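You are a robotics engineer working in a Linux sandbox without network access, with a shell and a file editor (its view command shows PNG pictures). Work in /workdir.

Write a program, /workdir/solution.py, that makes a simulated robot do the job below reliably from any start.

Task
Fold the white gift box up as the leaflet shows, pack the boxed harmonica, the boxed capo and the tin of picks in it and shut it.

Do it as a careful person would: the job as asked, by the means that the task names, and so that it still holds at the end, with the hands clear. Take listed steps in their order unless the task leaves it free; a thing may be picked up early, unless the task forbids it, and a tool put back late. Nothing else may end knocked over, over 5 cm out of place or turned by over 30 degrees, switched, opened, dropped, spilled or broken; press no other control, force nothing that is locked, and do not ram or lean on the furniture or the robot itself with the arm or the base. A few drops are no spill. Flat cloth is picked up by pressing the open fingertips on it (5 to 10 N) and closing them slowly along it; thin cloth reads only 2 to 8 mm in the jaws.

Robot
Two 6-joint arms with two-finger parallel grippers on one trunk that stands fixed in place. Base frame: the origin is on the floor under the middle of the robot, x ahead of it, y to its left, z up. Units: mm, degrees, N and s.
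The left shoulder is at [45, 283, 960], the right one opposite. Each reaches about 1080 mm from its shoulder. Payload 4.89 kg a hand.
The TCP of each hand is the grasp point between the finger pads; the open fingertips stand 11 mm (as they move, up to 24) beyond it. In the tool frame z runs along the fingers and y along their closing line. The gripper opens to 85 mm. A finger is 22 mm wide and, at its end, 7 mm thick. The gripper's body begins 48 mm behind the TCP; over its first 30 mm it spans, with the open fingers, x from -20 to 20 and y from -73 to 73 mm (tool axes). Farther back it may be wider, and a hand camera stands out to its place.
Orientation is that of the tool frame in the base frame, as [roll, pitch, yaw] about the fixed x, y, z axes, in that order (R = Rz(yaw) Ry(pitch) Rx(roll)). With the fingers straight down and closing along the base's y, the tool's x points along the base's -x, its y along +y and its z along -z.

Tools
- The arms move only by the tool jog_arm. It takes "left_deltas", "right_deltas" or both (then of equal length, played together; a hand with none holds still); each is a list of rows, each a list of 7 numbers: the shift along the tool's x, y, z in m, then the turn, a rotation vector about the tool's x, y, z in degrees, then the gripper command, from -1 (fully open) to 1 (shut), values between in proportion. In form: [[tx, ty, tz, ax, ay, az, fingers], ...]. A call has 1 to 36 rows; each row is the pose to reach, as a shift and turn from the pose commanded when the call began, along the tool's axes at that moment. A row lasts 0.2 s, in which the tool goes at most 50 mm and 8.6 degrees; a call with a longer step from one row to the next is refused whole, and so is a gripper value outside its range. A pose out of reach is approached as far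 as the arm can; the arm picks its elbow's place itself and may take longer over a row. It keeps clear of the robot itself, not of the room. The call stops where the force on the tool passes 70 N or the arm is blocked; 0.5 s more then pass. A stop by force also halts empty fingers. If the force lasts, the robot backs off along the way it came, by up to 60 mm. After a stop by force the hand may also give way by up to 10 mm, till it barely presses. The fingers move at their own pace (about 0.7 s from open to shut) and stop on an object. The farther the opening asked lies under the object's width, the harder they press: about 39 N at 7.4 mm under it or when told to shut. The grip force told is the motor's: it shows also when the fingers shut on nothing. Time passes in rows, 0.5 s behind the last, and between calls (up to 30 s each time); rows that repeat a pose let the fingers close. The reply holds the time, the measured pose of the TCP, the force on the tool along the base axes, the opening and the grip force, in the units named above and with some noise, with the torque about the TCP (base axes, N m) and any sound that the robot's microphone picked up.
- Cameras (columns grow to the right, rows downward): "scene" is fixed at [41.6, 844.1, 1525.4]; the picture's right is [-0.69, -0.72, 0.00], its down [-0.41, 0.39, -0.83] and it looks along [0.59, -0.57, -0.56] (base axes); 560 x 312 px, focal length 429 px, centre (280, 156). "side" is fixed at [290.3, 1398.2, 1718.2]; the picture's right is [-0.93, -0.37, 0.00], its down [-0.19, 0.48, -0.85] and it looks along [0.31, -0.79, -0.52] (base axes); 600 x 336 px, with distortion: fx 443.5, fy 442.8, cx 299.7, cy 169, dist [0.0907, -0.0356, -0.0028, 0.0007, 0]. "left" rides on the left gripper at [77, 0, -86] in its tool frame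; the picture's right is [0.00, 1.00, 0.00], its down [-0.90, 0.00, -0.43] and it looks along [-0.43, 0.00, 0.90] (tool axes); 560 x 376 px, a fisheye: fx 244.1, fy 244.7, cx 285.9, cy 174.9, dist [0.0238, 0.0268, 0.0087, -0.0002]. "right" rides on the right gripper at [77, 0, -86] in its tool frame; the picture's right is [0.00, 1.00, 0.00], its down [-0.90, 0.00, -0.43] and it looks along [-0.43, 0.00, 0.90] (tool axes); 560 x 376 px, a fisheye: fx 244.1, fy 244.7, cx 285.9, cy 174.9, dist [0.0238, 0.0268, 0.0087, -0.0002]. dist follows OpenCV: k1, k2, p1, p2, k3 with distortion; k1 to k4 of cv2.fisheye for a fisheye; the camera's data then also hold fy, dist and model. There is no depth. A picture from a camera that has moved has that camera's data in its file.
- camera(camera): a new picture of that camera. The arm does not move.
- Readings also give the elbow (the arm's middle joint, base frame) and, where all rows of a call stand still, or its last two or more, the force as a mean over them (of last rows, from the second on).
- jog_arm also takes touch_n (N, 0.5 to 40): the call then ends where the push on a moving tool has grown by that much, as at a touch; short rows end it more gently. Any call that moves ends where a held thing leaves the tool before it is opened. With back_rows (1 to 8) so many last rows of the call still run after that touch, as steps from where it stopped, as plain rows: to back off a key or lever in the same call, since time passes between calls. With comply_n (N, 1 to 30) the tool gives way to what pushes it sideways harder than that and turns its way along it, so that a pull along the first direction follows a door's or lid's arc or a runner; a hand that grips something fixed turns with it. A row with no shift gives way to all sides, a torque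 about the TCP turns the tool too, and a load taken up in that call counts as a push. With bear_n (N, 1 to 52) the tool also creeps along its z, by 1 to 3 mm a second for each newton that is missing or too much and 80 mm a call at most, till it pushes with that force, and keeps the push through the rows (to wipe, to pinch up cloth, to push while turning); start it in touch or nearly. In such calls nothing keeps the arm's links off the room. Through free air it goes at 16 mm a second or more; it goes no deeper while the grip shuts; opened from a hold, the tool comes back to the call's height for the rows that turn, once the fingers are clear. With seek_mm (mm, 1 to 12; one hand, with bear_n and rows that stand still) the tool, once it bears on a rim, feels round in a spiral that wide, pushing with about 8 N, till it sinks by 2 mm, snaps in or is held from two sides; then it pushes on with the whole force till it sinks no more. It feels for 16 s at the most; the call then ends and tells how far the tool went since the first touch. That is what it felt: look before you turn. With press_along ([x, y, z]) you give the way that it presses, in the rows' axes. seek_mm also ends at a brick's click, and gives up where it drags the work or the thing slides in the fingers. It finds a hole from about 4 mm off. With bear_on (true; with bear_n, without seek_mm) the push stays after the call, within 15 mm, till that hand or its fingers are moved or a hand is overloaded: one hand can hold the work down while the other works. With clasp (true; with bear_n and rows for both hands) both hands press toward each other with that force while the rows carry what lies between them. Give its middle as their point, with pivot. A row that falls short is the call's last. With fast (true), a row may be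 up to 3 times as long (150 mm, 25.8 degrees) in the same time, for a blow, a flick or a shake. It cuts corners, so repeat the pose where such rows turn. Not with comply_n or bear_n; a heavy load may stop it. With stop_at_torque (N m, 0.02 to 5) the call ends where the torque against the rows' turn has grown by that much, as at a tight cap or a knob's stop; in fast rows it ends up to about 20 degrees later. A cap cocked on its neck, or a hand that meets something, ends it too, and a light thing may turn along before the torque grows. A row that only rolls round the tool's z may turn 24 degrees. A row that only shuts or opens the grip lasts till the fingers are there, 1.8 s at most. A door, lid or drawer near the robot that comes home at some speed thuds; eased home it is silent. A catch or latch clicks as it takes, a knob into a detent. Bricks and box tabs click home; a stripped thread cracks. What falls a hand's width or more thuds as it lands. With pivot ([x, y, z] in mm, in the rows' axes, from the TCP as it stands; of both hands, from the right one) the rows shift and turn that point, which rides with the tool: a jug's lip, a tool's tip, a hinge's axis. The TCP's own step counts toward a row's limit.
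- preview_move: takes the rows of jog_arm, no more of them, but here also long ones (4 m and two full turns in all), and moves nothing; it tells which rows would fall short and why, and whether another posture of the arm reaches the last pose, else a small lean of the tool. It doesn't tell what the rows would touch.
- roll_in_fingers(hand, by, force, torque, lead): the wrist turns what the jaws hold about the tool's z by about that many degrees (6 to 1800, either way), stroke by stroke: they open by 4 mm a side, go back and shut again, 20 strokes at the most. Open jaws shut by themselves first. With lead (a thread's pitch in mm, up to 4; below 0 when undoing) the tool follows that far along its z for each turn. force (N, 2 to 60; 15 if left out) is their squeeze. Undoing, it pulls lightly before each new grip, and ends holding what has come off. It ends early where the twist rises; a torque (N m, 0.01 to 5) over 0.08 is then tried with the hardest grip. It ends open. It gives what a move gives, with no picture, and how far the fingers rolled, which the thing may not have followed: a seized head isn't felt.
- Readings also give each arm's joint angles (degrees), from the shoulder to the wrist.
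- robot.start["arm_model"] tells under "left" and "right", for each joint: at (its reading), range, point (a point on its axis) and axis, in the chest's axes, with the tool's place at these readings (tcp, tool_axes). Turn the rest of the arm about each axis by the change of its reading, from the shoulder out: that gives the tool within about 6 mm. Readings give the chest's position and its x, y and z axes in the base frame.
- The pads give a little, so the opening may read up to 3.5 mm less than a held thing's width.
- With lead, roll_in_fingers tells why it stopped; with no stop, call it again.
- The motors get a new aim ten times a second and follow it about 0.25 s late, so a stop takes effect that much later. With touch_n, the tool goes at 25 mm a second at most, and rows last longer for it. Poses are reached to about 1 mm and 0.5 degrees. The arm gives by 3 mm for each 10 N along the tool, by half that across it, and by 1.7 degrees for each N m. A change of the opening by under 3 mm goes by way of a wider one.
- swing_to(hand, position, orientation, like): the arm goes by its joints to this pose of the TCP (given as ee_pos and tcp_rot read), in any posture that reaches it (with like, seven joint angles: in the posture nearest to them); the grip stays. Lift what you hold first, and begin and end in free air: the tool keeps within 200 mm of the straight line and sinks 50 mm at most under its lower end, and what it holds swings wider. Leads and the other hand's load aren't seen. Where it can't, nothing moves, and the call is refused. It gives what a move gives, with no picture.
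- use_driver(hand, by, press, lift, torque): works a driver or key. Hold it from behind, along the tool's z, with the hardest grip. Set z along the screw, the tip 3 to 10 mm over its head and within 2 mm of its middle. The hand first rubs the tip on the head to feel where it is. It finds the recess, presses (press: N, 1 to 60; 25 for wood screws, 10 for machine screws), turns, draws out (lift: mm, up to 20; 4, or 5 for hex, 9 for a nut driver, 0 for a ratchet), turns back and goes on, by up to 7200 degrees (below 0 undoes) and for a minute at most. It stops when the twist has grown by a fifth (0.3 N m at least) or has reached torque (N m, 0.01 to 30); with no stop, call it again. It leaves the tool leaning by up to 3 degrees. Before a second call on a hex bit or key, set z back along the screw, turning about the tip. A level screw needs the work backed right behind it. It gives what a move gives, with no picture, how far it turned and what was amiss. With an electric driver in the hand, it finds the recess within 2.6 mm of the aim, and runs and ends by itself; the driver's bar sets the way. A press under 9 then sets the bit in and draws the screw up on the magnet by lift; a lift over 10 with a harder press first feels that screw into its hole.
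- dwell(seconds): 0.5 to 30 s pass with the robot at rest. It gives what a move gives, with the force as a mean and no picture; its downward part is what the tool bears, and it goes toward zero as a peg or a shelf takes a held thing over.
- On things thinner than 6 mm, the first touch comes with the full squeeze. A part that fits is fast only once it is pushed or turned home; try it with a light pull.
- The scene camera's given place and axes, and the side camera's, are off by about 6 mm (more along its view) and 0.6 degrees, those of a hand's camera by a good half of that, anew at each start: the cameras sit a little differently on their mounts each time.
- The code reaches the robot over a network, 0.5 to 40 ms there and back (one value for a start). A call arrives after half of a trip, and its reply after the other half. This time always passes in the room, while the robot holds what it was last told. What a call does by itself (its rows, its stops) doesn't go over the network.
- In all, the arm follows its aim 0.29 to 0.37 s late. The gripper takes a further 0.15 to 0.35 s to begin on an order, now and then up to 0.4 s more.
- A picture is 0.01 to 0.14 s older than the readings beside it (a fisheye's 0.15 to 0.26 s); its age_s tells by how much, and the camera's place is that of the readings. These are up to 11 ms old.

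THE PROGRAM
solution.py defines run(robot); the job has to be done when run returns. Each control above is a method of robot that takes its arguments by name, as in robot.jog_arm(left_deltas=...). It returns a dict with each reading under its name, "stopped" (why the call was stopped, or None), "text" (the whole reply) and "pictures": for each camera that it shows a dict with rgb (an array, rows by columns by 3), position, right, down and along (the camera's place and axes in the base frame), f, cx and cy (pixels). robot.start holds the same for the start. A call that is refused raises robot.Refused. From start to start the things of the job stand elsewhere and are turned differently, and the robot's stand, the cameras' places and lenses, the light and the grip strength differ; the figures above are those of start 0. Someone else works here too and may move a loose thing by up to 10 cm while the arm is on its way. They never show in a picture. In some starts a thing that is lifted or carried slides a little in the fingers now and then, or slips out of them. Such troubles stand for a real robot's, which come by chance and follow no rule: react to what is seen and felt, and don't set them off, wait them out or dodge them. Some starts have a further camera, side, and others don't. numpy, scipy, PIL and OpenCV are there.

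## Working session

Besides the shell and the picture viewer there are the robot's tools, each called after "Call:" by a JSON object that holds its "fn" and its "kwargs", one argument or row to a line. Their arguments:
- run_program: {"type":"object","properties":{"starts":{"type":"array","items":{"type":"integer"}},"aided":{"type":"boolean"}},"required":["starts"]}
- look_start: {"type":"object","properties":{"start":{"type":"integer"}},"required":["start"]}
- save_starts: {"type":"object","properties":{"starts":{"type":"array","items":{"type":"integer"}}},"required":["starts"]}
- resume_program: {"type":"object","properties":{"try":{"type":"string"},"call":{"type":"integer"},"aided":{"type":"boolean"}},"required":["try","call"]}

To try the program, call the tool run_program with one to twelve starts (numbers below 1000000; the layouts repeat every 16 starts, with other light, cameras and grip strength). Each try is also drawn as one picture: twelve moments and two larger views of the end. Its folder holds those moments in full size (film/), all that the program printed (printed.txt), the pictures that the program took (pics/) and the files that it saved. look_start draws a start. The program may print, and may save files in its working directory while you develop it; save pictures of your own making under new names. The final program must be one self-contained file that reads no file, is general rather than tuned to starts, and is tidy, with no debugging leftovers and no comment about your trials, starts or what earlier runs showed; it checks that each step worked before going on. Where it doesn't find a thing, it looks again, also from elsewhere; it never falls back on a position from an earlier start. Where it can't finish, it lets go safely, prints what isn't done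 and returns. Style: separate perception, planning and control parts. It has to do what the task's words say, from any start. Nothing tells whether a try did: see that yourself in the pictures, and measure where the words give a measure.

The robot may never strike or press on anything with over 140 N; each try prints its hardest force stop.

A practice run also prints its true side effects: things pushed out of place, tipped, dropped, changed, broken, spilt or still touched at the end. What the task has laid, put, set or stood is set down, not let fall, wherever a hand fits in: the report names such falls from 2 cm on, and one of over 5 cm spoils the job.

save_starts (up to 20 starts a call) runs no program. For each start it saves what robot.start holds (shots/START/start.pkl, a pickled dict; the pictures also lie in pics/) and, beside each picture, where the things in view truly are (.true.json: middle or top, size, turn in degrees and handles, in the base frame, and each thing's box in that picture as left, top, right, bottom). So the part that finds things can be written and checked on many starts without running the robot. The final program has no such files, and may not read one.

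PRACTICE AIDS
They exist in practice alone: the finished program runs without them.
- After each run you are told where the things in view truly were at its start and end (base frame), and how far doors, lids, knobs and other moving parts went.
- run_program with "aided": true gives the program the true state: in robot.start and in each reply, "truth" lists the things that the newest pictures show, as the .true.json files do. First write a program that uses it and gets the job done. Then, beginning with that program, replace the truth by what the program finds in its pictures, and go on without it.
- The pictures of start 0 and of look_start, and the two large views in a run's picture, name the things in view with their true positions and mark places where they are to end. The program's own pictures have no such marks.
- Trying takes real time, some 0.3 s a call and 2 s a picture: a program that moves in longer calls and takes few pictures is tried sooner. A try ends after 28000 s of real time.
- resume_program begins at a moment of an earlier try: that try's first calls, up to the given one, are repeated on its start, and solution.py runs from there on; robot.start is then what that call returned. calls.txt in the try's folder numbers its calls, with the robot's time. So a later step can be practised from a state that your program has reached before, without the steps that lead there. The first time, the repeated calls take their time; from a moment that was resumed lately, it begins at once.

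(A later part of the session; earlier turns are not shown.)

```bash
cd /workdir && cat dev/parts/40_hands.py && cat dev/parts/45_bench.py && cat dev/b
```

```text
# ---------------------------------------------------------------------------- control

TRIES = 4
ROW_TIME = 0.2
ROWS_PER_CALL = 36
ROW_TURN = 8.3


class Hands:
    """Leads the fingertips along paths and reads what they feel.

    A path is a list of (tip, axes) or (tip, axes, opening) in some frame. The tip is where the
    fingers end when they are shut.
    """

    def __init__(self, robot):
        self.robot = robot
        self.reading = robot.start
        self.aim = {hand: self.pose(hand) for hand in HANDS}
        self.opening = {hand: min(self.width(hand), FULL_OPENING) for hand in HANDS}
        self.clicks = 0

    def pose(self, hand, frame=Frame()):
        axes = Rotation.from_euler("xyz", self.reading[f"{hand}_tcp_rot"], degrees=True).as_matrix()
        tip = self.reading[f"{hand}_ee_pos"] + TIP * axes[:, 2]
        return frame.from_base(tip), frame.axes.T @ axes

    def tip(self, hand, frame=Frame()):
        return self.pose(hand, frame)[0]

    def force(self, hand, frame=Frame()):
        force = self.reading.get(f"{hand}_mean force", self.reading[f"{hand}_wrist_force"])
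        return np.asarray(force) @ frame.axes

    def width(self, hand):
        return self.reading[f"{hand}_gripper_width"]

    def move(self, hand, frame, path, **options):
        return self.move_together(frame, {hand: path}, **options)

    def move_together(self, frame, paths, speed=200, rest=0, carrying=False, **feel):
        """Play the paths side by side, then rest for some rows. True unless a touch or a lost load ended them."""
        steps = self._steps(frame, paths, speed * ROW_TIME)
        steps += steps[-1:] * rest
        while steps:
            part = steps[:ROWS_PER_CALL]
            rows = {f"{hand}_deltas": [self._row(hand, *step[hand]) for step in part] for hand in paths}
            self._take(self.robot.jog_arm(**rows, **feel))
            stopped = self.reading["stopped"]
            for hand in paths:
                tip, axes, self.opening[hand] = part[-1][hand]
                self.aim[hand] = self.pose(hand) if stopped or "bear_n" in feel else (tip, axes)
            self._trust_free_hands()
            if not stopped:
                steps = steps[ROWS_PER_CALL:]
            elif "left the tool" in stopped and not carrying:  # only card that slid off the fingers
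                played = re.search(r"in row (\d+)", self.reading["text"])
                steps = steps[int(played[1]) if played else len(part):] or steps[-1:]
                steps = self._steps(Frame(), {hand: [step[hand] for step in steps] for hand in paths}, 1.1 * speed * ROW_TIME)
            else:
                return False
        return True

    def stay(self, hand, rows=3, opening=None, **feel):
        """Keep the pose, to feel the mean force or to work the fingers."""
        opening = self.opening[hand] if opening is None else opening
        return self.move(hand, Frame(), [(*self.aim[hand], opening)], rest=rows - 1, **feel)

    def wait(self, seconds):
        while seconds > 0:
            self._take(self.robot.dwell(seconds=float(np.clip(seconds, 0.5, 30))))
            seconds -= 30

    def _take(self, reading):
        self.reading = reading
        self.clicks += sum(line.count("click") for line in reading["text"].splitlines() if line.startswith("heard"))

    def _trust_free_hands(self):
        """A hand that nothing pushes is where it was told to be, whatever the bookkeeping says."""
        for hand in HANDS:
            force = np.linalg.norm(self.force(hand))
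            if force < 2.5 and np.linalg.norm(self.tip(hand) - self.aim[hand][0]) > 1 + force:
                self.aim[hand] = self.pose(hand)

    def _steps(self, frame, paths, stride):
        now = {hand: (*self.aim[hand], self.opening[hand]) for hand in paths}
        steps = []
        for index in range(max(map(len, paths.values()))):
            goal = {}
            for hand, path in paths.items():
                tip, axes, *opening = path[min(index, len(path) - 1)]
                goal[hand] = (frame.to_base(tip), frame.axes @ axes, opening[0] if opening else now[hand][2])
            shift = {hand: goal[hand][0] - now[hand][0] for hand in paths}
            twist = {hand: turn_between(now[hand][1], goal[hand][1]) for hand in paths}
            count = 1 + int(max(max(np.linalg.norm(shift[hand]) / stride, np.linalg.norm(twist[hand]) / ROW_TURN)
                                for hand in paths))
            for share in np.arange(1, count + 1) / count:
                steps.append({hand: (now[hand][0] + share * shift[hand], now[hand][1] @ turn(share * twist[hand]),
                                     goal[hand][2]) for hand in paths})
            now = goal
        return steps

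    def _row(self, hand, tip, axes, opening):
        tip0, axes0 = self.aim[hand]
        shift = (tip - TIP * axes[:, 2] - tip0 + TIP * axes0[:, 2]) @ axes0
        fingers = np.clip(1 - 2 * opening / FULL_OPENING, -1, 1)
        return [float(value) for value in (*shift / 1000, *turn_between(axes0, axes), fingers)]


class Bench:
    """The hands, the eyes and what is known of the things, with the moves that all steps share.

    Poses are in the box frame unless another frame is given.
    """

    def __init__(self, robot):
        self.hands, self.eyes = Hands(robot), Eyes(robot)
        self.box = self.table = self.holder = None
        self.places = {}

    def angle(self, name):
        return self.box.angles.get(name, 0)

    def tip(self, hand):
        return self.hands.tip(hand, self.box.frame)

    def force(self, hand):
        return self.hands.force(hand, self.box.frame)

    def go(self, hand, path, **options):
        return self.hands.move(hand, self.box.frame, path, **options)

    def reachable(self, hand, tip, axes, *opening):
        return (tip, within_reach(hand, self.box.frame, tip, axes), *opening)

    def clear_height(self, hand):
        """A height at which the fingertips pass over what stands on this hand's side."""
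        return max(110, lid_summit(self.box)[2] + 30) if hand == "left" else 110

    def make_room(self, hand, y):
        """Take the other hand away from where this one is going, unless it is holding the box."""
        other = HANDS[1 - HANDS.index(hand)]
        if other != self.holder and SIDE_OF[other] * (self.tip(other)[1] - y) < 150:
            self.travel(other, vec(0, y + 190 * SIDE_OF[other], max(160, self.clear_height(other))), lengthwise(other), FULL_OPENING)

    def travel(self, hand, tip, axes, opening, height=None, frame=None):
        """Go up, across and down to a pose through free air."""
        if frame:
            tip, axes = self.box.frame.from_base(frame.to_base(tip)), self.box.frame.axes.T @ frame.axes @ axes
        self.make_room(hand, tip[1])
        height = height or self.clear_height(hand)
        start, start_axes = self.hands.pose(hand, self.box.frame)
        up, over = (vec(*point[:2], max(point[2], height)) for point in (start, tip))
        path = [self.reachable(hand, up, start_axes), self.reachable(hand, over, axes, opening), self.reachable(hand, tip, axes)]
        if abs(heading(axes) - heading(start_axes)) > 120:
            path.insert(1, self.reachable(hand, (up + over) / 2, attitude((heading(axes) + heading(start_axes)) / 2)))
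        if not self.go(hand, path, rest=1):
            raise Unfinished(f"the {hand} hand met something on its way")

    def touch_down(self, hand, point, axes):
        """Lower the shut fingers onto a point. Gives by how much they stopped above it."""
        resting = against(point, UP, axes)[2]
        above = np.inf
        for _ in range(TRIES):
            self.go(hand, [(vec(*point[:2], resting - 6), axes)], speed=20, touch_n=3)
            before, above = above, self.tip(hand)[2] - resting
            if above < 1.5 or before - above < 0.7:
                break
        return above

    def hold(self, hand, point, force, lean=30):
        """Pin the box down with the shut fingers; the push stays while the other hand works."""
        for _ in range(TRIES):
            self.let_go()
            axes = within_reach(hand, self.box.frame, point, lengthwise(hand, lean))
            self.travel(hand, point + 26 * UP, axes, 0)
            self.holder = hand
            if abs(self.touch_down(hand, point, axes)) < 4.5:
                self.hands.stay(hand, 17, bear_n=force, bear_on=True, press_along=(-self.hands.aim[hand][1][2]).tolist())
                if self.force(hand)[2] > 0.6 * force:
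                    return
            self.let_go()
            self.look(hand, point[1])
        raise Unfinished("the box cannot be held down")

    def let_go(self):
        if self.holder:
            tip, axes = self.hands.pose(self.holder)
            self.hands.move(self.holder, Frame(), [(tip + 45 * UP, axes)], rest=1)
            self.hands.aim[self.holder] = self.hands.pose(self.holder)
            self.holder = None

    def look(self, hand, y, ranges=None):
        """Look down on the box and bring its place and the angles in ranges up to date."""
        height = max(160, self.clear_height(hand))
        for x, back, up in ((0, 0, 0), (-40, 0, 25), (0, 50, 50)):
            self.travel(hand, vec(x, y + back * SIDE_OF[hand], height + up), lengthwise(hand), FULL_OPENING)
            if self.glance(ranges):
                return
        raise Unfinished("the box cannot be made out")

    def glance(self, ranges=None, share=0):
        """Bring the box up to date from where the raised hands are. False if it does not show well enough."""
        pictures = [self.eyes.take(hand) for hand in HANDS if self.tip(hand)[2] > 120]
        for span in (0, 36, 110):
            fit = track_box(self.box, pictures, ranges or {}, span)
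            if fit.is_good and fit.share > share:
                self.box = fit.box
                return True
        return False


#!/usr/bin/env python3
# b [to] | b final | b RUNDIR[,RUNDIR] from to
import sys,glob,pickle,base64,zlib,os
a=sys.argv[1:]; src=''.join(open(f).read() for f in sorted(glob.glob('/workdir/dev/parts/*.py')))
if a!=['final']:
    state,fr,to='',0,int(a[-1]) if a else 99
    if len(a)==3:
        frs=list(map(int,a[1].split(','))); fr=frs[0]; sts=[]
        for d in sorted(sum((glob.glob('/workdir/runs/'+x+('' if '_' in x else '*')) for x in a[0].split(',')),[])):
            for k in frs:
              if os.path.exists(f'{d}/state{k}.pkl'): sts.append(pickle.load(open(f'{d}/state{k}.pkl','rb'))); sts[-1][1]['step']=k; print('resume',d,'step',k,'call',sts[-1][0])
        state=base64.b64encode(zlib.compress(pickle.dumps(sts))).decode()
    src+=f'\n_FROM,_TO,_STATE={fr},{to},{state!r}\n'+open('/workdir/dev/tail.py').read()
    if os.environ.get('X'): src+='\n'+open('/workdir/dev/'+os.environ['X']).read()
open('/workdir/solution.py','w').write(src); compile(src,'solution.py','exec')
```

```bash
cd /workdir && cat dev/parts/50_setting.py dev/parts/55_folding.py
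```

```text
# ---------------------------------------------------------------------------- the job: finding and placing the blank


def survey(bench):
    """Find the blank, the table and the items, and learn how the cameras sit."""
    hands, eyes = bench.hands, bench.eyes

    def view_from(x, y, spread, z, yaw=0, lean=0):
        paths = {hand: [(vec(x, y + spread * side, z), attitude(-side * yaw, y=-lean), FULL_OPENING)]
                 for hand, side in SIDE_OF.items()}
        hands.move_together(Frame(), paths, rest=1)
        return [eyes.take(hand) for hand in HANDS]

    for x in (760, 680, 820):
        pictures = view_from(x, 0, 260, 1090)
        if frame := find_blank(pictures):
            break
    else:
        raise Unfinished("no flat blank is to be seen")
    x, y, _ = frame.to_base(MIDDLE)
    for yaw, ahead, spread in ((90, 0, 180), (0, 50, 220), (-90, 0, 290)):
        pictures += view_from(min(x, 790) + ahead, y, spread, frame.z + 190, yaw, lean=8)
    fit, _ = calibrate(pictures, frame, 10)
    if not fit.is_good:
        raise Unfinished("the blank cannot be measured")
    bench.box = fit.box
    if cos(frame.yaw) < 0.3:
        raise Unfinished("the blank lies the wrong way round for the arms")

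    poses = {hand: (vec(0, y, CARD), attitude(x=-10 * SIDE_OF[hand])) for hand, y in zip(HANDS, (230, -55))}
    hover(bench, poses)
    for _ in range(TRIES):
        above = min(bench.touch_down(hand, *pose) for hand, pose in poses.items())
        bench.box = Box(bench.box.frame.moved(z=above + PAD_GIVE))
        if above > -4.5:
            break
    else:
        raise Unfinished("the blank cannot be felt")
    fit, eyes.mounts = calibrate(pictures, bench.box.frame, 0.2)
    bench.box = fit.box
    eyes.table_colours = {hand: table_colour([p for p in pictures if p.hand == hand], bench.box) for hand in HANDS}
    pictures += [Picture(hand, eyes.robot.start["pictures"][hand]) for hand in HANDS]
    pictures = [eyes.corrected(picture) for picture in pictures]
    bench.table = Table(pictures, bench.box)
    rise_from_blank(bench)
    for item in ITEMS:
        bench.places[item] = best_sighting(pictures, item, bench.box.frame.z) or search(bench, item)


def hover(bench, poses):
    """Bring the shut fingers of the hands just over these poses."""
    for hand in poses:
        if abs(heading(bench.hands.pose(hand, bench.box.frame)[1])) > 120:
            bench.go(hand, [bench.reachable(hand, bench.tip(hand), DOWN)])
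    paths = {hand: [bench.reachable(hand, vec(*tip[:2], height), axes, 0) for height in (100, 22)]
             for hand, (tip, axes) in poses.items()}
    bench.hands.move_together(bench.box.frame, paths, rest=1)


def rise_from_blank(bench):
    """Raise both hands and find the blank anew."""
    paths = {hand: [(bench.tip(hand) + 30 * UP, bench.hands.pose(hand, bench.box.frame)[1]),
                    bench.reachable(hand, MIDDLE + vec(0, 130 * side, 180), lengthwise(hand), FULL_OPENING)]
             for hand, side in SIDE_OF.items()}
    bench.hands.move_together(bench.box.frame, paths, rest=1)
    pictures = [bench.eyes.take(hand) for hand in HANDS]
    fit = track_box(bench.box, pictures, {}, 24)
    if fit.share < 0.7 and (frame := find_blank(pictures, [bench.box.frame.z])):
        fit = max(fit, track_box(Box(frame), pictures, {}), key=lambda fit: fit.met)
    if not fit.is_good:
        raise Unfinished("the blank is lost from sight")
    bench.box = fit.box


def position_blank(bench):
    """Move aside any item that is in the way, slide the blank to the table's edge and pin it there."""
    edge = bench.table.near_edge()
    if edge is None:
        raise Unfinished("the table's edge is not to be seen")
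    goal = choose_work_place(bench.table, edge, bench.box.frame, bench.places)
    if blocking := items_in_the_way(bench.places, bench.box.frame, goal):
        for item in blocking:
            move_aside(bench, item, goal)
        for hand, side in SIDE_OF.items():
            bench.travel(hand, MIDDLE + vec(0, 130 * side, 180), lengthwise(hand), FULL_OPENING)
        bench.glance()
    for _ in range(3 * TRIES):
        if ends := strokes(bench.box.frame, goal):
            push_blank(bench, ends[0], edge)
            continue
        placed = bench.box.frame
        bench.hold("left", vec(0, 30, CARD), 45, lean=35)
        bench.look("right", -60)
        if np.linalg.norm(bench.box.frame.origin - placed.origin) < 5 and abs(bench.box.frame.yaw) < 2.5:
            return
        bench.let_go()
    raise Unfinished("the blank does not go where it is pushed")


def push_blank(bench, end, edge):
    """Push the flat blank by its rim, with the fingertips on the table or, beyond its edge, lower still."""
    start, rims = bench.box.frame, pushers(bench.box.frame, end)
    paths = {}
    for hand, (tip, out) in rims.items():
        upright = attitude(x=-10 * SIDE_OF[hand] * (len(rims) - 1))
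        axes = within_reach(hand, max(start, end, key=lambda frame: frame.to_base(tip)[0]), tip, upright)
        overhangs = max(frame.to_base(tip)[0] for frame in (start, end)) < edge - 24
        tip = tip + (against(tip, UP, axes)[2] - (9 if overhangs else 2.5)) * UP
        paths[hand] = [(start.to_base(tip + 6 * out), start.axes @ axes)]
        paths[hand] += [(frame.to_base(tip), frame.axes @ axes) for frame in frames_between(start, end, 8)]
    hover(bench, {hand: (start.from_base(path[0][0]), start.axes.T @ path[0][1]) for hand, path in paths.items()})
    bench.hands.move_together(Frame(), {hand: path[:1] for hand, path in paths.items()}, speed=60, rest=1)
    if max(bench.force(hand)[2] for hand in rims) < 11:
        bench.hands.move_together(Frame(), paths, speed=40, rest=1)
        bench.box = Box(end)
    rise_from_blank(bench)


# ---------------------------------------------------------------------------- the job: folding

VIEWPOINT = {"near side": -60, "far side": -60, "near wing": 290, "far wing": 290, "flap": 230}
SPLAY = -17  # the ears bend outward when their side is folded right over
LID_RAISED = {"back wall": (0, 50)}


def lift_edge(bench, hand, name, length, axes, push):
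    """Catch a flat panel's cut edge with a fingertip and raise it, pushing toward its crease all the way."""
    crease, out, _ = Box(Frame()).spot(name, 0)
    start = (crease + (length + FINGER + 5) * out) * (1, 1, 0)
    bench.travel(hand, start + 12 * UP, axes, 0)
    if bench.touch_down(hand, start, axes) > 1.5:
        return False

    def felt_at(tip, angle):
        bench.go(hand, [(tip, axes)], rest=3)
        return bench.force(hand) @ radial(angle)

    def radial(angle):
        return out * cos(angle) + UP * sin(angle)

    tip = first = start + bench.tip(hand)[2] * UP - (5 + 0.3 * push) * out
    felt = felt_at(tip, 0)
    for step in range(4):
        if felt > push - 1.5 or (step == 2 and felt < 2):
            break
        tip = first = tip - 0.4 * (push - felt) * out
        felt = felt_at(tip, 0)
    angles = (0, 3, 7, 12, 18, 24, 30, 37, 44)
    for before, angle in zip(angles, angles[1:]):
        if felt < 2:
            break
        tip = tip + length * (radial(angle) - radial(before)) - np.clip(0.3 * (push - felt), -1, 2) * radial(angle)
        felt = felt_at(tip, angle)
    clear = (0.45 * push + 7) * out
    bench.go(hand, [(tip + clear, axes), (first + clear + 10 * UP, axes)] if felt >= 2 else [(tip + clear + 20 * UP, axes)])
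    return felt >= 2


def fold_panel(bench, hand, name, top, seconds, enough, push):
    """Fold a panel of the flat blank over to top and keep it there, so that it springs back to stand."""
    out = Box(Frame()).spot(name, 0)[1]
    side, sideways = out[0], -20 * SIDE_OF[hand]
    far_lean = max(5, lean_to_reach(hand, bench.box.frame, bending_tip(name, 0, 0) + 15 * out, attitude(x=sideways)))

    def pose(angle):
        if not side:
            return bending_tip(name, angle, 0), lengthwise(hand)
        lean = np.interp(angle, (40, 90), (35, 0)) if side == NEAR else np.interp(angle, (60, 120), (far_lean, 5))
        return bending_tip(name, angle, -side * lean), attitude(x=sideways, y=-lean)

    for _ in range(TRIES + 1):
        can_get_under = side == NEAR or bench.angle(name) > 25
        if can_get_under or lift_edge(bench, hand, name, length_of(name), pose(0)[1], push) or bench.angle(name) > 12:
            angles = np.append(np.arange(max(bench.angle(name) - 35, 0), top, 10), top)
            tip, axes = pose(angles[0])
            if np.linalg.norm(bench.tip(hand) - tip) > 40:
                bench.travel(hand, tip + 14 * out, axes, 0)
            if bench.go(hand, [(tip + 5 * out, axes), *map(pose, angles)], rest=4):
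                bench.hands.wait(seconds)
            bench.go(hand, [pose(angle) for angle in range(top - 10, 59, -10)])
        bench.box = bench.box.with_angles({ear: SPLAY for ear, panel in PANELS.items() if panel.parent == name})
        bench.look(hand, VIEWPOINT[name], {name: (0, 110)})
        if bench.angle(name) >= enough:
            return
    raise Unfinished(f"the {name} does not stay up")


def fold_sides(bench):
    for side in (NEAR, FAR):
        fold_panel(bench, "right", paired("side", side), top=156, seconds=60, enough=86, push=16)


def fold_ear(bench, hand, side, end):
    """Sweep the ear of a standing side far into the box, so that it springs back to square."""
    name, upright = ear_of(side, end), attitude(x=-24 * end, y=-4 * side)

    def pose(angle):
        axes = within_reach(hand, bench.box.frame, ear_tip(side, end, angle, upright), upright)
        return ear_tip(side, end, angle, axes), axes

    for attempt in range(TRIES):
        beside = bench.reachable(hand, vec(132 * side, 108 * end, 10), upright)
        bench.travel(hand, beside[0] + 50 * UP, beside[1], 0)
        bench.go(hand, [beside], touch_n=8)
        if bench.tip(hand)[2] < 14:
            bench.go(hand, [pose(angle) for angle in np.linspace(-20, 160, 12)], rest=4 + 10 * attempt)
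            bench.go(hand, [pose(angle) for angle in np.linspace(160, 62, 6)])
        bench.look(hand, 80 * end, {name: (-30, 110)})
        if bench.angle(name) >= 75:
            return
    raise Unfinished(f"the {name} does not stay in")


def fold_front_ears(bench):
    for side in (FAR, NEAR):
        fold_ear(bench, "right", side, FRONT)


def roll_over(bench, hand, opening):
    """Bring the flat front wall up and the inner wall over the ears, with a finger on either side."""
    def pad(wall, roll, opening):
        return pad_at(BACK, rolling_pad(bench.box, wall, roll), opening)

    if not lift_edge(bench, hand, "wall top", 55.5, lengthwise(hand), 13):
        return False
    bench.go(hand, [pad_at(BACK, vec(0, y, z), 0) for y, z in ((-216, 30), (-216, 12), (-212, 1.5))])
    bench.go(hand, [pad(*front, 0) for front in ((3, 18), (8, 28), (12, 40), (15, 50), (18, 60), (22, 68), (30, 72), (40, 75))])
    bench.go(hand, [pad(40, 75, opening)], rest=3)
    return bench.go(hand, [pad(*front, opening) for front in ((50, 78), (60, 81), (70, 84), (78, 87), (85, 90))], rest=3)


def push_upright(bench, hand, opening):
    """Stand a front wall that has sprung back up again; the leaning hand keeps one finger over the inner wall."""
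    top = bench.box.spot("wall top", 0)[0][1]

    def pad(y, z, lean):
        return pad_at(FRONT, vec(0, y, z), opening, attitude(x=lean))

    bench.travel(hand, *pad(top - 22, 55, 35))
    return bench.go(hand, [pad(top - 14, 33, 35), pad(-105, 36, 35), pad(-89, 42, 25), pad(-89, 46, 10)], speed=60, rest=3)


def fold_inner_wall(bench, hand, opening):
    """Close the fingers bit by bit: the outer one backs the front wall, the inner one's end bends the inner wall down."""
    bench.go(hand, [pad_at(BACK, vec(0, -45, z), opening) for z in (52, 44, 36)], rest=3)
    wide = np.inf
    for _ in range(5 * TRIES):
        before, wide = wide, bench.hands.width(hand)
        if wide < 14 or bench.force(hand)[2] > 25:
            return wide < 14
        z = 57 - np.sqrt(max(43 ** 2 - (wide - 9.5) ** 2, 0)) - TIP + finger_length(wide)
        if wide < 24 and before - wide < 2.5:  # the tabs rub on the floor
            z = min(bench.tip(hand)[2] + 3, 26)
        tip = vec(0, -88.3 + (wide - 3.5) / 2, z)
        bench.go(hand, [(tip, DOWN), (tip, DOWN, max(min(wide - 7, bench.hands.opening[hand]), 3))], rest=1)
    return False


def press_tabs_home(bench, hand):
    """Lean the hand so that its palm bears on the wall's top, while its pinch brings the tabs over their slots."""
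    leaning = attitude(y=-45)

    def at(z, *opening, rest=3):
        bench.go(hand, [(vec(0, -83, z), leaning, *opening)], rest=rest)

    for opening in (3, 14):
        bench.go(hand, [(vec(0, -83, 12), DOWN), (vec(0, -83, 12), DOWN, opening)], rest=2)
    bench.go(hand, [(vec(0, -83, 24), attitude(y=-10)), (vec(0, -83, 26), leaning)], rest=1)
    for loose, tight in ((8.5, 3), (6, 1), (10, 5)):
        at(17, rest=1)
        at(17, loose, rest=1)
        for z in range(13, -16, -4):
            at(z)
            if bench.hands.clicks < 2 and bench.force(hand)[2] > 29 and bench.hands.opening[hand] == loose:
                at(z, tight)
            if bench.hands.clicks >= 2 or bench.force(hand)[2] > 50:
                break
        at(14, rest=0)
        if bench.hands.clicks:
            return
        at(14, 14, rest=1)


def lock_front(bench):
    """Stand the front wall up and roll the inner wall over the ears until its tabs click into the floor."""
    for attempt in range(TRIES + 1):
        bench.hands.clicks = 0
        if attempt:
            bench.hold("left", vec(0, 30, CARD), 45, lean=35)
        if (push_upright if bench.angle("front wall") > 25 else roll_over)(bench, "right", 44):
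            if fold_inner_wall(bench, "right", 44):
                press_tabs_home(bench, "right")
            tip, axes = bench.hands.pose("right", bench.box.frame)
            bench.hands.stay("right", 2, opening=max(bench.hands.width("right") + 4, 30))
            bench.go("right", [(vec(*tip[:2], 90), axes)])
            bench.box = bench.box.with_angles(LATCHED if bench.hands.clicks else front_angles(52, 108))
        bench.look("right", -80, {"front wall": (0, 96)})
        if bench.hands.clicks and bench.angle("front wall") > 70:
            bench.box = bench.box.with_angles(LATCHED)
            return
    raise Unfinished("the tabs of the front wall do not catch")


def fold_back_ears(bench):
    bench.hold("right", vec(0, -25, CARD), 25)
    for side in (NEAR, FAR):
        fold_ear(bench, "left", side, BACK)


def fold_wings_and_flap(bench):
    """They only give to a fingertip while the lid lies on the table."""
    bench.hold("right", vec(0, 170, CARD), 45)
    for side in (NEAR, FAR):
        fold_panel(bench, "left", paired("wing", side), top=170, seconds=2, enough=87, push=14)
    fold_panel(bench, "left", "flap", top=140, seconds=0, enough=62, push=14)


def push_lid(bench, poses, seconds=0):
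    """Push the lid from behind through these angles of back wall and lid, and ease it back."""
    axes = attitude(90, -45)
    path = [behind(bench.box.with_angles({"back wall": wall, "lid": lid}), "lid", 135 - lid / 3, axes) for wall, lid in poses]
    approach = [(path[0][0] + vec(0, y, z), axes) for y, z in ((80, 25), (50, 0))]
    bench.travel("left", *approach[0], 0)
    if bench.go("left", [*approach, *path], rest=3):
        bench.hands.wait(seconds)
    bench.go("left", [*path[:0:-2], path[0], *approach[::-1]])


def lift_by_flap(bench):
    """Pinch the flap and swing the lid up, so that it stays high enough for a finger to get under it."""
    flap = bench.angle("flap")

    def grip(wall, reach=18):
        bent = flap - 0.45 * wall
        return bench.box.with_angles({"back wall": wall, "flap": bent}).spot("flap", reach)[0], attitude(x=wall + bent - 90)

    bench.travel("left", *grip(0, 80), 36)
    bench.go("left", [grip(0, 50), grip(0)], rest=1)
    bench.hands.stay("left", 3, opening=0)
    if bench.hands.width("left") > 1.2:
        bench.go("left", [grip(wall) for wall in range(5, 61, 5)], rest=3)
        bench.go("left", [grip(wall) for wall in range(50, 19, -10)], rest=3)
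    is_held = bench.hands.width("left") > 1.2
    bench.hands.stay("left", 2, opening=36)
    bench.go("left", [grip(20, 70)])
    return is_held


def swing_lid_up(bench):
    """Lift the lid by its flap, then push it upright from behind, so that the back wall stays part way up."""
    for _ in range(TRIES):
        if bench.angle("back wall") >= 9 or lift_by_flap(bench):
            bench.box = bench.box.with_angles({"back wall": 17})
            push_lid(bench, [(wall, 0) for wall in range(8, 93, 12)])
        bench.box = bench.box.with_angles({"back wall": 34})
        bench.look("left", 330, LID_RAISED)
        if bench.angle("back wall") >= 25:
            return
    raise Unfinished("the back wall does not come up")


def raise_back_wall(bench):
    bench.hold("right", vec(0, -25, CARD), 25)
    swing_lid_up(bench)
```

```bash
cd /workdir && cat dev/parts/60_packing.py dev/parts/70_shutting.py; cat dev/tail.py
```

```text
# ---------------------------------------------------------------------------- the job: packing


class NoGrip(Unfinished):
    """The fingers do not get hold of an item."""


def search(bench, item):
    """Look for an item in the box and over the table on either side of it."""
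    middle = bench.box.frame
    spots = [(0, 420), (0, -420), (0, -20), (-70, 360), (-70, -360), (80, 330), (80, -330), (0, 520), (0, -520)]
    side = np.sign(bench.places[item].frame.y) if item in bench.places else 1
    for x, y in sorted(spots, key=lambda spot: side * spot[1] < -20):
        hand = "left" if y > 0 else "right"
        tip = vec(min(middle.x, 780) + x, y, middle.z + max(bench.clear_height("left"), 200))
        bench.travel(hand, tip, DOWN, FULL_OPENING, frame=Frame())
        if sighting := find_item(bench.eyes.take(hand), item, middle.z):
            return sighting
    raise Unfinished(f"the {item.name} is not to be seen")


def room_around(bench, item):
    return bench.table.room_without([bench.places[item]], [place for other, place in bench.places.items() if other != item])


def close_in(bench, item):
    """Bring an open hand just over the item and see that it still lies there. Gives the hand and the grip."""
    for attempt in range(2 * TRIES):
        hand, room = hand_for(bench.places[item], bench.box), room_around(bench, item)
        grip = choose_grip(hand, bench.places[item], room)
        bench.travel(hand, vec(25 * (attempt % 2), -45 * SIDE_OF[hand], 110), lengthwise(hand), FULL_OPENING, frame=grip.frame)
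        seen = find_item(bench.eyes.take(hand), item, bench.box.frame.z)
        if seen is None:
            bench.places[item] = search(bench, item)
            continue
        bench.places[item], grip = seen, choose_grip(hand, seen, room)
        if hand_for(seen, bench.box) != hand:
            continue
        above, slack = (70, 7) if is_in_box(seen, bench.box) else (grip.size[2] + 25, 18)
        bench.travel(hand, above * UP, lengthwise(hand), min(grip.size[0] + slack, FULL_OPENING), 110, grip.frame)
        again = find_item(bench.eyes.take(hand), item, bench.box.frame.z)
        if again is None and attempt > 0 or again and np.linalg.norm(again.frame.origin - seen.frame.origin) < 5:
            return hand, grip
        bench.places[item] = again or seen
    raise NoGrip(f"the {item.name} cannot be made out from close by")


def pick_up(bench, item):
    """Gives the hand that has the item, the grip, and the hand's pose in the grip's frame."""
    for attempt in range(TRIES):
        hand, grip = close_in(bench, item)
        axes = within_reach(hand, grip.frame, 5 * UP, lengthwise(hand))
        lowest = abs(axes[2, 1]) * (grip.size[0] / 2 + 15) + abs(axes[2, 0]) * FINGER
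        tip = vec(0, (0, 0, 0.35, -0.35)[attempt] * grip.size[1], 4 + lowest + CARD * is_in_box(grip, bench.box))
        bench.hands.move(hand, grip.frame, [(vec(*tip[:2], bench.hands.tip(hand, grip.frame)[2]), axes), (tip, axes)], touch_n=8)
        if bench.hands.tip(hand, grip.frame)[2] < tip[2] + 4:
            bench.hands.stay(hand, 2, opening=0)
            if -5 < bench.hands.width(hand) - grip.size[0] < 2:
                bench.table.forget(bench.places[item])
                return hand, grip, (tip, axes)
            bench.hands.stay(hand, 2, opening=min(grip.size[0] + 24, FULL_OPENING))
    raise NoGrip(f"the {item.name} cannot be picked up")


def carry(bench, hand, grip, frame, path):
    """True if the item is still in the fingers at the end of the path."""
    path = [(tip, within_reach(hand, frame, tip, axes)) for tip, axes in path]
    return bench.hands.move(hand, frame, path, speed=150, rest=1, carrying=True) and bench.hands.width(hand) > grip.size[0] - 8


def set_down(bench, hand, grip, frame, tip, axes):
    """Lower the item till it touches and let go of it, unless it has landed on something."""
    axes = within_reach(hand, frame, tip, axes)
    for force in (4, 8, 12):
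        bench.hands.move(hand, frame, [(tip - 3 * UP, axes)], touch_n=force)
        above = bench.hands.tip(hand, frame)[2] - tip[2]
        if above < 4:
            break
    if above < 14:
        bench.hands.stay(hand, 2, opening=min(grip.size[0] + 12, FULL_OPENING))
    return above < 14


def move_aside(bench, item, goal):
    """Move an item to a bare spot where neither the blank nor the fingers will meet it."""
    for _ in range(TRIES):
        hand, grip, (tip, axes) = pick_up(bench, item)
        aside = choose_aside(hand, grip, room_around(bench, item), bench.box.frame, goal) or grip
        shift = grip.frame.from_base(aside.frame.origin)
        lift = 14 * UP if np.linalg.norm(shift) < 70 else 30 * UP
        if carry(bench, hand, grip, grip.frame, [(tip + lift, axes), (tip + lift + shift, axes)]):
            set_down(bench, hand, grip, aside.frame, tip, axes)
        bench.hands.stay(hand, 2, opening=min(grip.size[0] + 12, FULL_OPENING))
        bench.travel(hand, vec(0, -45 * SIDE_OF[hand], 110), lengthwise(hand), FULL_OPENING, frame=aside.frame)
        bench.places[item] = find_item(bench.eyes.take(hand), item, goal.z) or search(bench, item)
        if item not in items_in_the_way(bench.places, bench.box.frame, goal):
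            return
    raise Unfinished(f"the {item.name} cannot be moved out of the way")


def bring_to_box(bench, item, look_again):
    """Pick an item up and set it down in its place in the box. False if it slipped out on the way."""
    bench.make_room(hand_for(bench.places[item], bench.box), 0)
    hand, grip, (tip, axes) = pick_up(bench, item)
    bench.make_room(hand, 0)
    height = bench.clear_height(hand) if hand == "left" else 80
    is_held = carry(bench, hand, grip, grip.frame, [(vec(*tip[:2], height), axes)])
    if is_held:
        if look_again:  # an item that fell on the lid has tipped the box or bent the back wall down
            bench.glance(LID_RAISED)
        frame, level = bench.box.frame, lengthwise(hand) @ turn(-np.degrees(np.arcsin(axes[2, 0])) * Y)
        end = vec(*PACKED_AT[item], CARD + 4) + tip[1] * Y
        path = [bench.hands.pose(hand, frame), (vec(*end[:2], 75), level)]
        if hand == "left":
            path.insert(1, (vec(end[0], lid_summit(bench.box)[1] - 70, height), level))
        is_held = carry(bench, hand, grip, frame, path[1:])
        if is_held and not set_down(bench, hand, grip, frame, end, level):
            carry(bench, hand, grip, frame, path[::-1])
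            set_down(bench, hand, grip, grip.frame, tip, axes)
    bench.hands.stay(hand, 2, opening=min(grip.size[0] + 12, FULL_OPENING))
    if hand == "left":
        bench.travel(hand, vec(0, 330, height), lengthwise(hand), FULL_OPENING)
    return is_held


def pack(bench, item):
    """Bring an item into the box and see that it lies there. One that has fallen in is set down anew if it can be."""
    for attempt in range(TRIES):
        try:
            is_set_down = bring_to_box(bench, item, look_again=attempt > 0)
        except NoGrip:
            if lies_well(bench.places[item], bench.box):
                return
            raise
        if is_set_down:
            bench.look("right", -60)
            bench.places[item] = find_item(bench.eyes.take("right"), item, bench.box.frame.z + CARD) or search(bench, item)
            if lies_well(bench.places[item], bench.box):
                return
        else:
            bench.places[item] = search(bench, item)
    raise Unfinished(f"the {item.name} does not get into the box")


def pack_items(bench):
    bench.let_go()
    bench.look("right", -60)
    for item in ITEMS:
        pack(bench, item)


# ---------------------------------------------------------------------------- the job: shutting

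SHUT = {"back wall": 89, "lid": 92, "flap": 88}


def tuck_flap(bench):
    """The left hand braces the back wall and lowers the lid while the right one leads the flap in."""
    tip, axes, opening = straddling(bench.box, 45)
    bench.travel("left", tip + vec(0, 170, 25), axes, opening)
    bench.go("left", [(tip + vec(0, y, z), axes) for y, z in ((150, 10), (110, 5), (60, 7), (30, 6), (10, 2), (0, 0))]
             + [straddling(bench.box, lid) for lid in (50, 55)], rest=2)
    bench.let_go()
    tucking = lengthwise("left", -50)

    def on_flap(lid, flap):
        """The finger's upper corner keeps its place on the flap, so as not to drag the lid down."""
        point, _, inside = bench.box.with_angles({"back wall": 90, "lid": lid, "flap": flap}).spot("flap", 31)
        return point - CARD / 2 * inside - FINGER * vec(0, cos(50), sin(50)), tucking

    bench.go("right", [(vec(0, -135, 90), lengthwise("right", 35)), (vec(0, -135, 100), attitude(0, 45)), (vec(0, -135, 100), tucking)])
    bench.go("left", [straddling(bench.box, lid) for lid in (60, 65)], rest=2)
    bench.go("right", [on_flap(65, flap) for flap in (30, 45, 60, 75, 90, 105, 114)], rest=2)
    tip = on_flap(72, 114)[0]
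    stages = ((69, on_flap(69, 114)[0]), (73, tip), (78, tip), (83, tip - 4 * Y), (84, tip + vec(0, -30, 3)), (89, tip + vec(0, -45, 25)))
    for lid, tip in stages:
        bench.hands.move_together(bench.box.frame, {"left": [straddling(bench.box, lid)], "right": [(tip, tucking)]}, rest=3)
        if is_blocked := bench.force("left")[2] > 14:
            break
    bench.go("right", [(vec(0, -115, tip[2]), tucking), (vec(0, -125, 110), tucking)], rest=1)
    return not is_blocked


def press_lid(bench):
    """Press the lid home near its front; the touch is too light to crush a flap that sits on the wall."""
    pressing = lengthwise("left", -25)
    bench.go("right", [(vec(0, -60, 115), pressing), (vec(0, -60, 85), pressing)])
    bench.touch_down("right", vec(0, -60, 54), pressing)
    bench.go("right", [(vec(0, -60, 115), pressing), (vec(0, -140, 130), pressing)])


def stays_shut(bench):
    """Take the left hand off the lid and look at the box from both ends."""
    tip, axes = bench.hands.pose("left", bench.box.frame)
    bench.go("left", [(tip + vec(0, y, z), axes) for y, z in ((10, 12), (60, 45), (150, 70), (210, 130))])
    bench.box = bench.box.with_angles(SHUT)
    bench.travel("left", vec(0, 240, 200), lengthwise("left"), FULL_OPENING)
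    bench.travel("right", vec(0, -90, 160), lengthwise("right"), FULL_OPENING)
    return bench.glance(share=0.52) and bench.angle("back wall") + bench.angle("lid") > 175


def shut(bench):
    """Crease the lid, lower it with the wings and the flap inside, and see that it stays down."""
    wall_top = vec(0, -84, 48)
    bench.look("left", 330, LID_RAISED)
    bench.hold("right", wall_top, 15, lean=35)
    if bench.angle("back wall") < 24:
        swing_lid_up(bench)
    push_lid(bench, [(wall, 0) for wall in range(25, 91, 13)] + [(90, lid) for lid in range(8, 49, 8)], 30)
    bench.box = bench.box.with_angles({"back wall": 45, "lid": 23})
    for _ in range(TRIES):
        if tuck_flap(bench):
            press_lid(bench)
        if stays_shut(bench):
            return
        bench.box = bench.box.with_angles({"back wall": 47, "lid": 45, "flap": 65})
        bench.look("right", -90, {"lid": (20, 70)})
        bench.hold("right", wall_top, 15, lean=35)
    raise Unfinished("the lid does not stay shut")


def withdraw(bench):
    """Set down anything that is held and take the hands up and away from the box."""
    hands = bench.hands
    bench.let_go()
    for hand, side in SIDE_OF.items():
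        tip, axes = hands.pose(hand)
        if hands.opening[hand] == 0 and hands.width(hand) > 15:
            hands.move(hand, Frame(), [(vec(*tip[:2], bench.box.frame.z), axes)], touch_n=6)
            hands.stay(hand, 2, opening=min(hands.width(hand) + 12, FULL_OPENING))
        clear = vec(min(tip[0], 720), side * max(side * tip[1], 260), max(tip[2], 1020))
        hands.move(hand, Frame(), [(vec(*tip[:2], max(tip[2], 950)), axes), (clear, axes)])


STEPS = (
    ("finding the things", survey),
    ("placing the blank", position_blank),
    ("the sides", fold_sides),
    ("the front ears", fold_front_ears),
    ("the front wall", lock_front),
    ("the back ears", fold_back_ears),
    ("the wings and the flap", fold_wings_and_flap),
    ("the back wall", raise_back_wall),
    ("packing", pack_items),
    ("shutting the lid", shut),
)


def run(robot):
    bench = Bench(robot)
    for index, (_, step) in enumerate(STEPS):
        try:
            step(bench)
        except (Unfinished, robot.Refused) as trouble:
            print(f"Stopped: {trouble}. Not done: {', '.join(name for name, _ in STEPS[index:])}.")
            break
    else:
        print("The box is folded, packed and shut.")
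    withdraw(bench)


# ======== dev only
import pickle as _pk, base64 as _b64, zlib as _z, time as _time, traceback as _tb, json as _json
_LOG=open('log.txt','w')
def _say(*a): print(*a,file=_LOG,flush=True)
def _ab(n): return ''.join(w[0] for w in n.replace('left','near').replace('right','far').replace('lid wing','wing').replace('lid flap','flap').split())
class _Spy:
    def __init__(s,robot):
        s.r=robot; s.start=robot.start; s.Refused=robot.Refused; s.n=0; s.T={}; s.fresh={}; s.t=0; s.last=robot.start; s.pics=[]; s.cams=['scene','left','right']
        try: robot.camera(camera='side') if _SIDE else 1/0; s.cams.append('side'); s.n=1
        except Exception: pass
    def _note(s,r):
        s.n+=1; s.t=r.get('time_s',s.t); tr=r.get('truth') or []; tr=tr['things'] if isinstance(tr,dict) else tr
        return {t['name']:t for t in tr}
    def camera(s,**k):
        r=s.r.camera(**k); t=s._note(r); s.fresh.update(t); s.pics.append((s.n,k['camera'],t)); return r
    def dwell(s,**k): r=s.r.dwell(**k); s._note(r); return r
    def jog_arm(s,**k):
        r=s.r.jog_arm(**k); s._note(r); s.last=r
        ex=[l[:110] for l in r['text'].split('\n') if not l.startswith(('stops so far','time_s','left_','right_','chest','left joints','right joints','truth'))]
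        B=_B[0]; fr=B.box.frame if B.box else Frame(); old=B.hands.reading; B.hands.reading=r
        _say('  #%d %.1f'%(s.n,s.t),' | '.join('%s %s F%s w%.0f'%(h[0],B.hands.tip(h,fr).round(1),B.hands.force(h,fr).round(1),B.hands.width(h)) for h in HANDS if h+'_deltas' in k),*[e.replace('the force on the tool changed by as much as was asked','TOUCH').split('; the commanded')[0] for e in ex])
        B.hands.reading=old
        if _TRACE[0]: s.trace()
        return r
    def trace(s):
        T={}
        for c in _TRACE[0]:
            if c in s.cams: T.update(s._note(s.r.camera(camera=c)))
        b=T.get('white gift box')
        _say('      T',' '.join('%s=%.0f'%(_ab(n[15:]),t['now']) for n,t in sorted(T.items()) if 'now' in t and abs(t['now'])>2),(b['centre'],b['yaw']) if b else '')
_TRACE=[()]
_B=[None]; _FIX=False; _SIDE=False; _MID=False
def _report(tag,met=''):
    B=_B[0]; S=B.hands.robot; T=S.fresh; S.fresh={}; b=T.get('white gift box'); f=B.box.frame
    tr={_ab(n[15:]):t['now'] for n,t in T.items() if 'now' in t}; es={_ab(n):a for n,a in B.box.angles.items()}
    _say('%s #%d (%.1f %.1f %.1f)'%(tag,S.n,f.x,f.y,f.yaw),'err(%.1f %.1f %.1f)'%(f.x-b['centre'][0],f.y-b['centre'][1],f.yaw-b['yaw']) if b else '',met,
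         ' '.join('%s=%s/%s'%(k,'%.0f'%es[k] if k in es else '-','%.0f'%tr[k] if k in tr else '?') for k in sorted(set(tr)|set(es)) if abs(es.get(k,0))>1 or abs(tr.get(k,0))>2))
_track=track_box; _FITS=[]; _MET=[0]
def track_box(box,pictures,ranges,span=0):
    out=_track(box,pictures,ranges,span); _MET.append('%d/%.2f'%(out.met,out.share)); S=_B[0].hands.robot
    _FITS.append(dict(n=S.n,k=len(pictures),frame=tuple(box.frame.__dict__.values()),angles=box.angles,ranges=ranges,span=span,mounts=_B[0].eyes.mounts,casts=_B[0].eyes.table_colours,views=[(p.hand,p.given[0]) for p in pictures],truth=dict(S.fresh))); return out
def _wrap(f,tag):
    def g(*a,**k):
        del _MET[:]; r=f(*a,**k); T=dict(_B[0].hands.robot.fresh); _report(tag,' '.join(_MET))
        if _FIX and 'white gift box' in T and tag=='LOOK':
            B=_B[0]; b=T['white gift box']; fr=B.box.frame; fix=[]
            if not r or np.hypot(fr.x-b['centre'][0],fr.y-b['centre'][1])>3.5 or abs(fr.yaw-b['yaw'])>1.5: fr=Frame(*b['centre'][:2],fr.z,b['yaw']); fix.append('frame')
            tr={n[15:].replace('left','near').replace('right','far').replace('lid wing','wing').replace('lid flap','flap'):t['now'] for n,t in T.items() if 'now' in t}
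            new={n:v for n,v in tr.items() if abs(v-B.box.angles.get(n,0))>(4 if n in('back wall','lid') else 10)}
            B.box=Box(fr,{**B.box.angles,**new})
            if fix or new: _say('FIX',*fix,*new)
            return True
        return r
    return g
Bench.glance=_wrap(Bench.glance,'LOOK'); rise_from_blank=_wrap(rise_from_blank,'RISE')
_find=find_item
def find_item(picture,item,level):
    s=_find(picture,item,level); S=_B[0].hands.robot
    t=[x for n,x in S.pics[-1][2].items() if item.name in n] if S.pics else []
    if _B[0].table is not None and len(_B[0].places)==3:
        _say('ITEM #%d'%S.n,item.name,s and '(%.1f %.1f %.0f) %s fit %.1f'%(s.frame.x,s.frame.y,s.frame.yaw,s.size,s.misfit),'true',[(x['centre'],x['yaw'],x['tilt']) for x in t])
    return s
def _pack_state(B):
    fr=lambda f:tuple(f.__dict__.values())
    return dict(frame=fr(B.box.frame),angles=B.box.angles,mounts=B.eyes.mounts,casts=B.eyes.table_colours,holder=B.holder,aim=B.hands.aim,opening=B.hands.opening,
        places={i.name:(fr(p.frame),p.size) for i,p in B.places.items()},bare=np.packbits(B.table.bare),other=np.packbits(B.table.other),reading={k:v for k,v in B.hands.reading.items() if k not in('pictures','truth')})
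def _unpack(B,s):
    B.box=Box(Frame(*s['frame']),s['angles']); B.eyes.mounts=s['mounts']; B.eyes.table_colours=s['casts']; B.holder=s['holder']; B.hands.aim=s['aim']; B.hands.opening=s['opening']; B.hands.reading=s['reading']
    B.places={i:Sighting(Frame(*s['places'][i.name][0]),s['places'][i.name][1]) for i in ITEMS}
    T=B.table=Table.__new__(Table); T.height=B.box.frame.z; T.grid=level_grid(T.XS,T.YS,T.height); n=T.grid[...,0].size
    T.bare,T.other=(np.unpackbits(s[k])[:n].reshape(T.grid.shape[:2])>0 for k in ('bare','other'))
def run(robot):
    np.set_printoptions(suppress=True); S=_Spy(robot)
    if _STATE: n0,st=min(_pk.loads(_z.decompress(_b64.b64decode(_STATE))),key=lambda x:np.abs(np.subtract(x[1]['reading']['left_ee_pos'],robot.start['left_ee_pos'])).sum()+np.abs(np.subtract(x[1]['reading']['right_ee_pos'],robot.start['right_ee_pos'])).sum()); S.start={**robot.start,**st['reading']} if not _MID else robot.start; S.n+=n0
    B=_B[0]=Bench(S)
    if _STATE: _unpack(B,st)
    if _MID: B.hands.reading=robot.start; B.hands.aim={h:B.hands.pose(h) for h in HANDS}
    done=[]
    try:
        for i,(name,step) in enumerate(STEPS):
            if i<_FROM or i>_TO: continue
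            _say('== %d %s'%(i,name)); step(B); done.append('%d:%.0fs'%(i,S.t))
            _pk.dump((S.n,_pack_state(B)),open('state%d.pkl'%(i+1),'wb'))
        print('OK',*done)
    except Exception as e:
        _say(_tb.format_exc()); print('FAILED after',*done,'|',repr(e))
    _pk.dump(_FITS,open('fits.pkl','wb')); _pk.dump(S.pics,open('truths.pkl','wb'))
    if _TO>=len(STEPS)-1: withdraw(B)
```

```bash
cd /workdir && ls runs | tail -20; d=$(ls -d runs/070*1038*); echo $d; ls $d; tail -30 $d/log.txt | cut -c1-260; sed -n 36,50p $d/calls.txt | cut -c1-300
```

```text
064_start45
064_start46
064_start47
064_start48
064_start49
064_start50
070_start1003
070_start1004
070_start1008
070_start1011
070_start1017
070_start1038
070_start1043
070_start1048
070_start1056
070_start1057
070_start1090
070_start1091
071_start1038
072_start1038
runs/070_start1038
calls.txt
film
film.png
fits.pkl
log.txt
pics
printed.txt
solution.py
state1.pkl
state2.pkl
truths.pkl
  #32 56.3 l [-136.5  234.5   23.6] F[0.3 0.4 0. ] w0 | r [-150.5  -58.2   24.5] F[ 0.4 -0.3 -0.1] w0
  #33 57.8 l [-138.7  236.7   -8.4] F[0.5 0.1 0.5] w0 | r [-150.1  -53.9   -9.7] F[0.1 0.3 0.1] w0
  #34 60.5 l [-126.9  239.1   -8.4] F[ 1.   0.1 -0.5] w0 | r [-140.1  -51.1   -7.5] F[-0.4  0.1  0.1] w0
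  #35 63.8 l [ -0.8 204.9 182.2] F[-0.1  0.4 -0.1] w85 | r [  1.5 -55.4 180. ] F[ 0.  -0.1  0.2] w84
RISE #37 (719.6 -78.3 0.3) err(0.6 -0.3 -0.7) 482/0.82 
  #38 66.0 r [  -0.9 -160.2  158.1] F[ 0.1 -0.4  0.1] w84
  #39 68.7 l [-1.  32.2 23.9] F[-0.5  0.4  0. ] w0
  #40 70.8 l [ 0.6 27.6  8.9] F[-0.1  0.   1.3] w0 stopped in row 6 (left hand): TOUCH
  #41 74.9 l [ 0.9 27.9  8.1] F[-10.3   3.8  39. ] w0
  #42 77.7 r [ -0.8 -61.8 157.9] F[0.  0.3 0.1] w84
LOOK #43 (719.8 -79.6 0.4) err(0.8 -1.6 -0.6) 216/0.94 
== 2 the sides
  #44 82.0 r [-144.5   -1.3  -10. ] F[-0.4  0.2 -0.5] w0 stopped in row 17 (left hand): the force on the tool passed its limit at 70 N (the readings are from after the
Traceback (most recent call last):
  File "solution.py", line 1808, in run
    _say('== %d %s'%(i,name)); step(B); done.append('%d:%.0fs'%(i,S.t))
                               ~~~~^^^
  File "solution.py", line 1287, in fold_sides
    fold_panel(bench, "right", paired("side", side), top=156, seconds=60, enough=86, push=16)
    ~~~~~~~~~~^^^^^^^^^^^^^^^^^^^^^^^^^^^^^^^^^^^^^^^^^^^^^^^^^^^^^^^^^^^^^^^^^^^^^^^^^^^^^^^
  File "solution.py", line 1274, in fold_panel
    bench.travel(hand, tip + 14 * out, axes, 0)
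    ~~~~~~~~~~~~^^^^^^^^^^^^^^^^^^^^^^^^^^^^^^^
  File "solution.py", line 1043, in travel
    raise Unfinished(f"the {hand} hand met something on its way")
<run_path>.Unfinished: the right hand met something on its way

  #45 83.3 l [ 1.6 28.4 52.3] F[ 0.2 -0.1  1. ] w0
  #46 86.4 l [  2.1 339.4 282. ] F[ 1.  -1.1  0.8] w0
  #47 89.4 r [-145.6 -180.7  278.8] F[-0.5  0.9 -0.8] w0
36 63.8 s camera
37 63.9 s camera
38 66.0 s jog_arm
39 68.7 s jog_arm
40 70.8 s jog_arm
41 74.9 s jog_arm
42 77.7 s jog_arm
43 77.7 s camera
44 82.0 s jog_arm
45 83.3 s jog_arm
46 86.4 s jog_arm
47 89.4 s jog_arm
```

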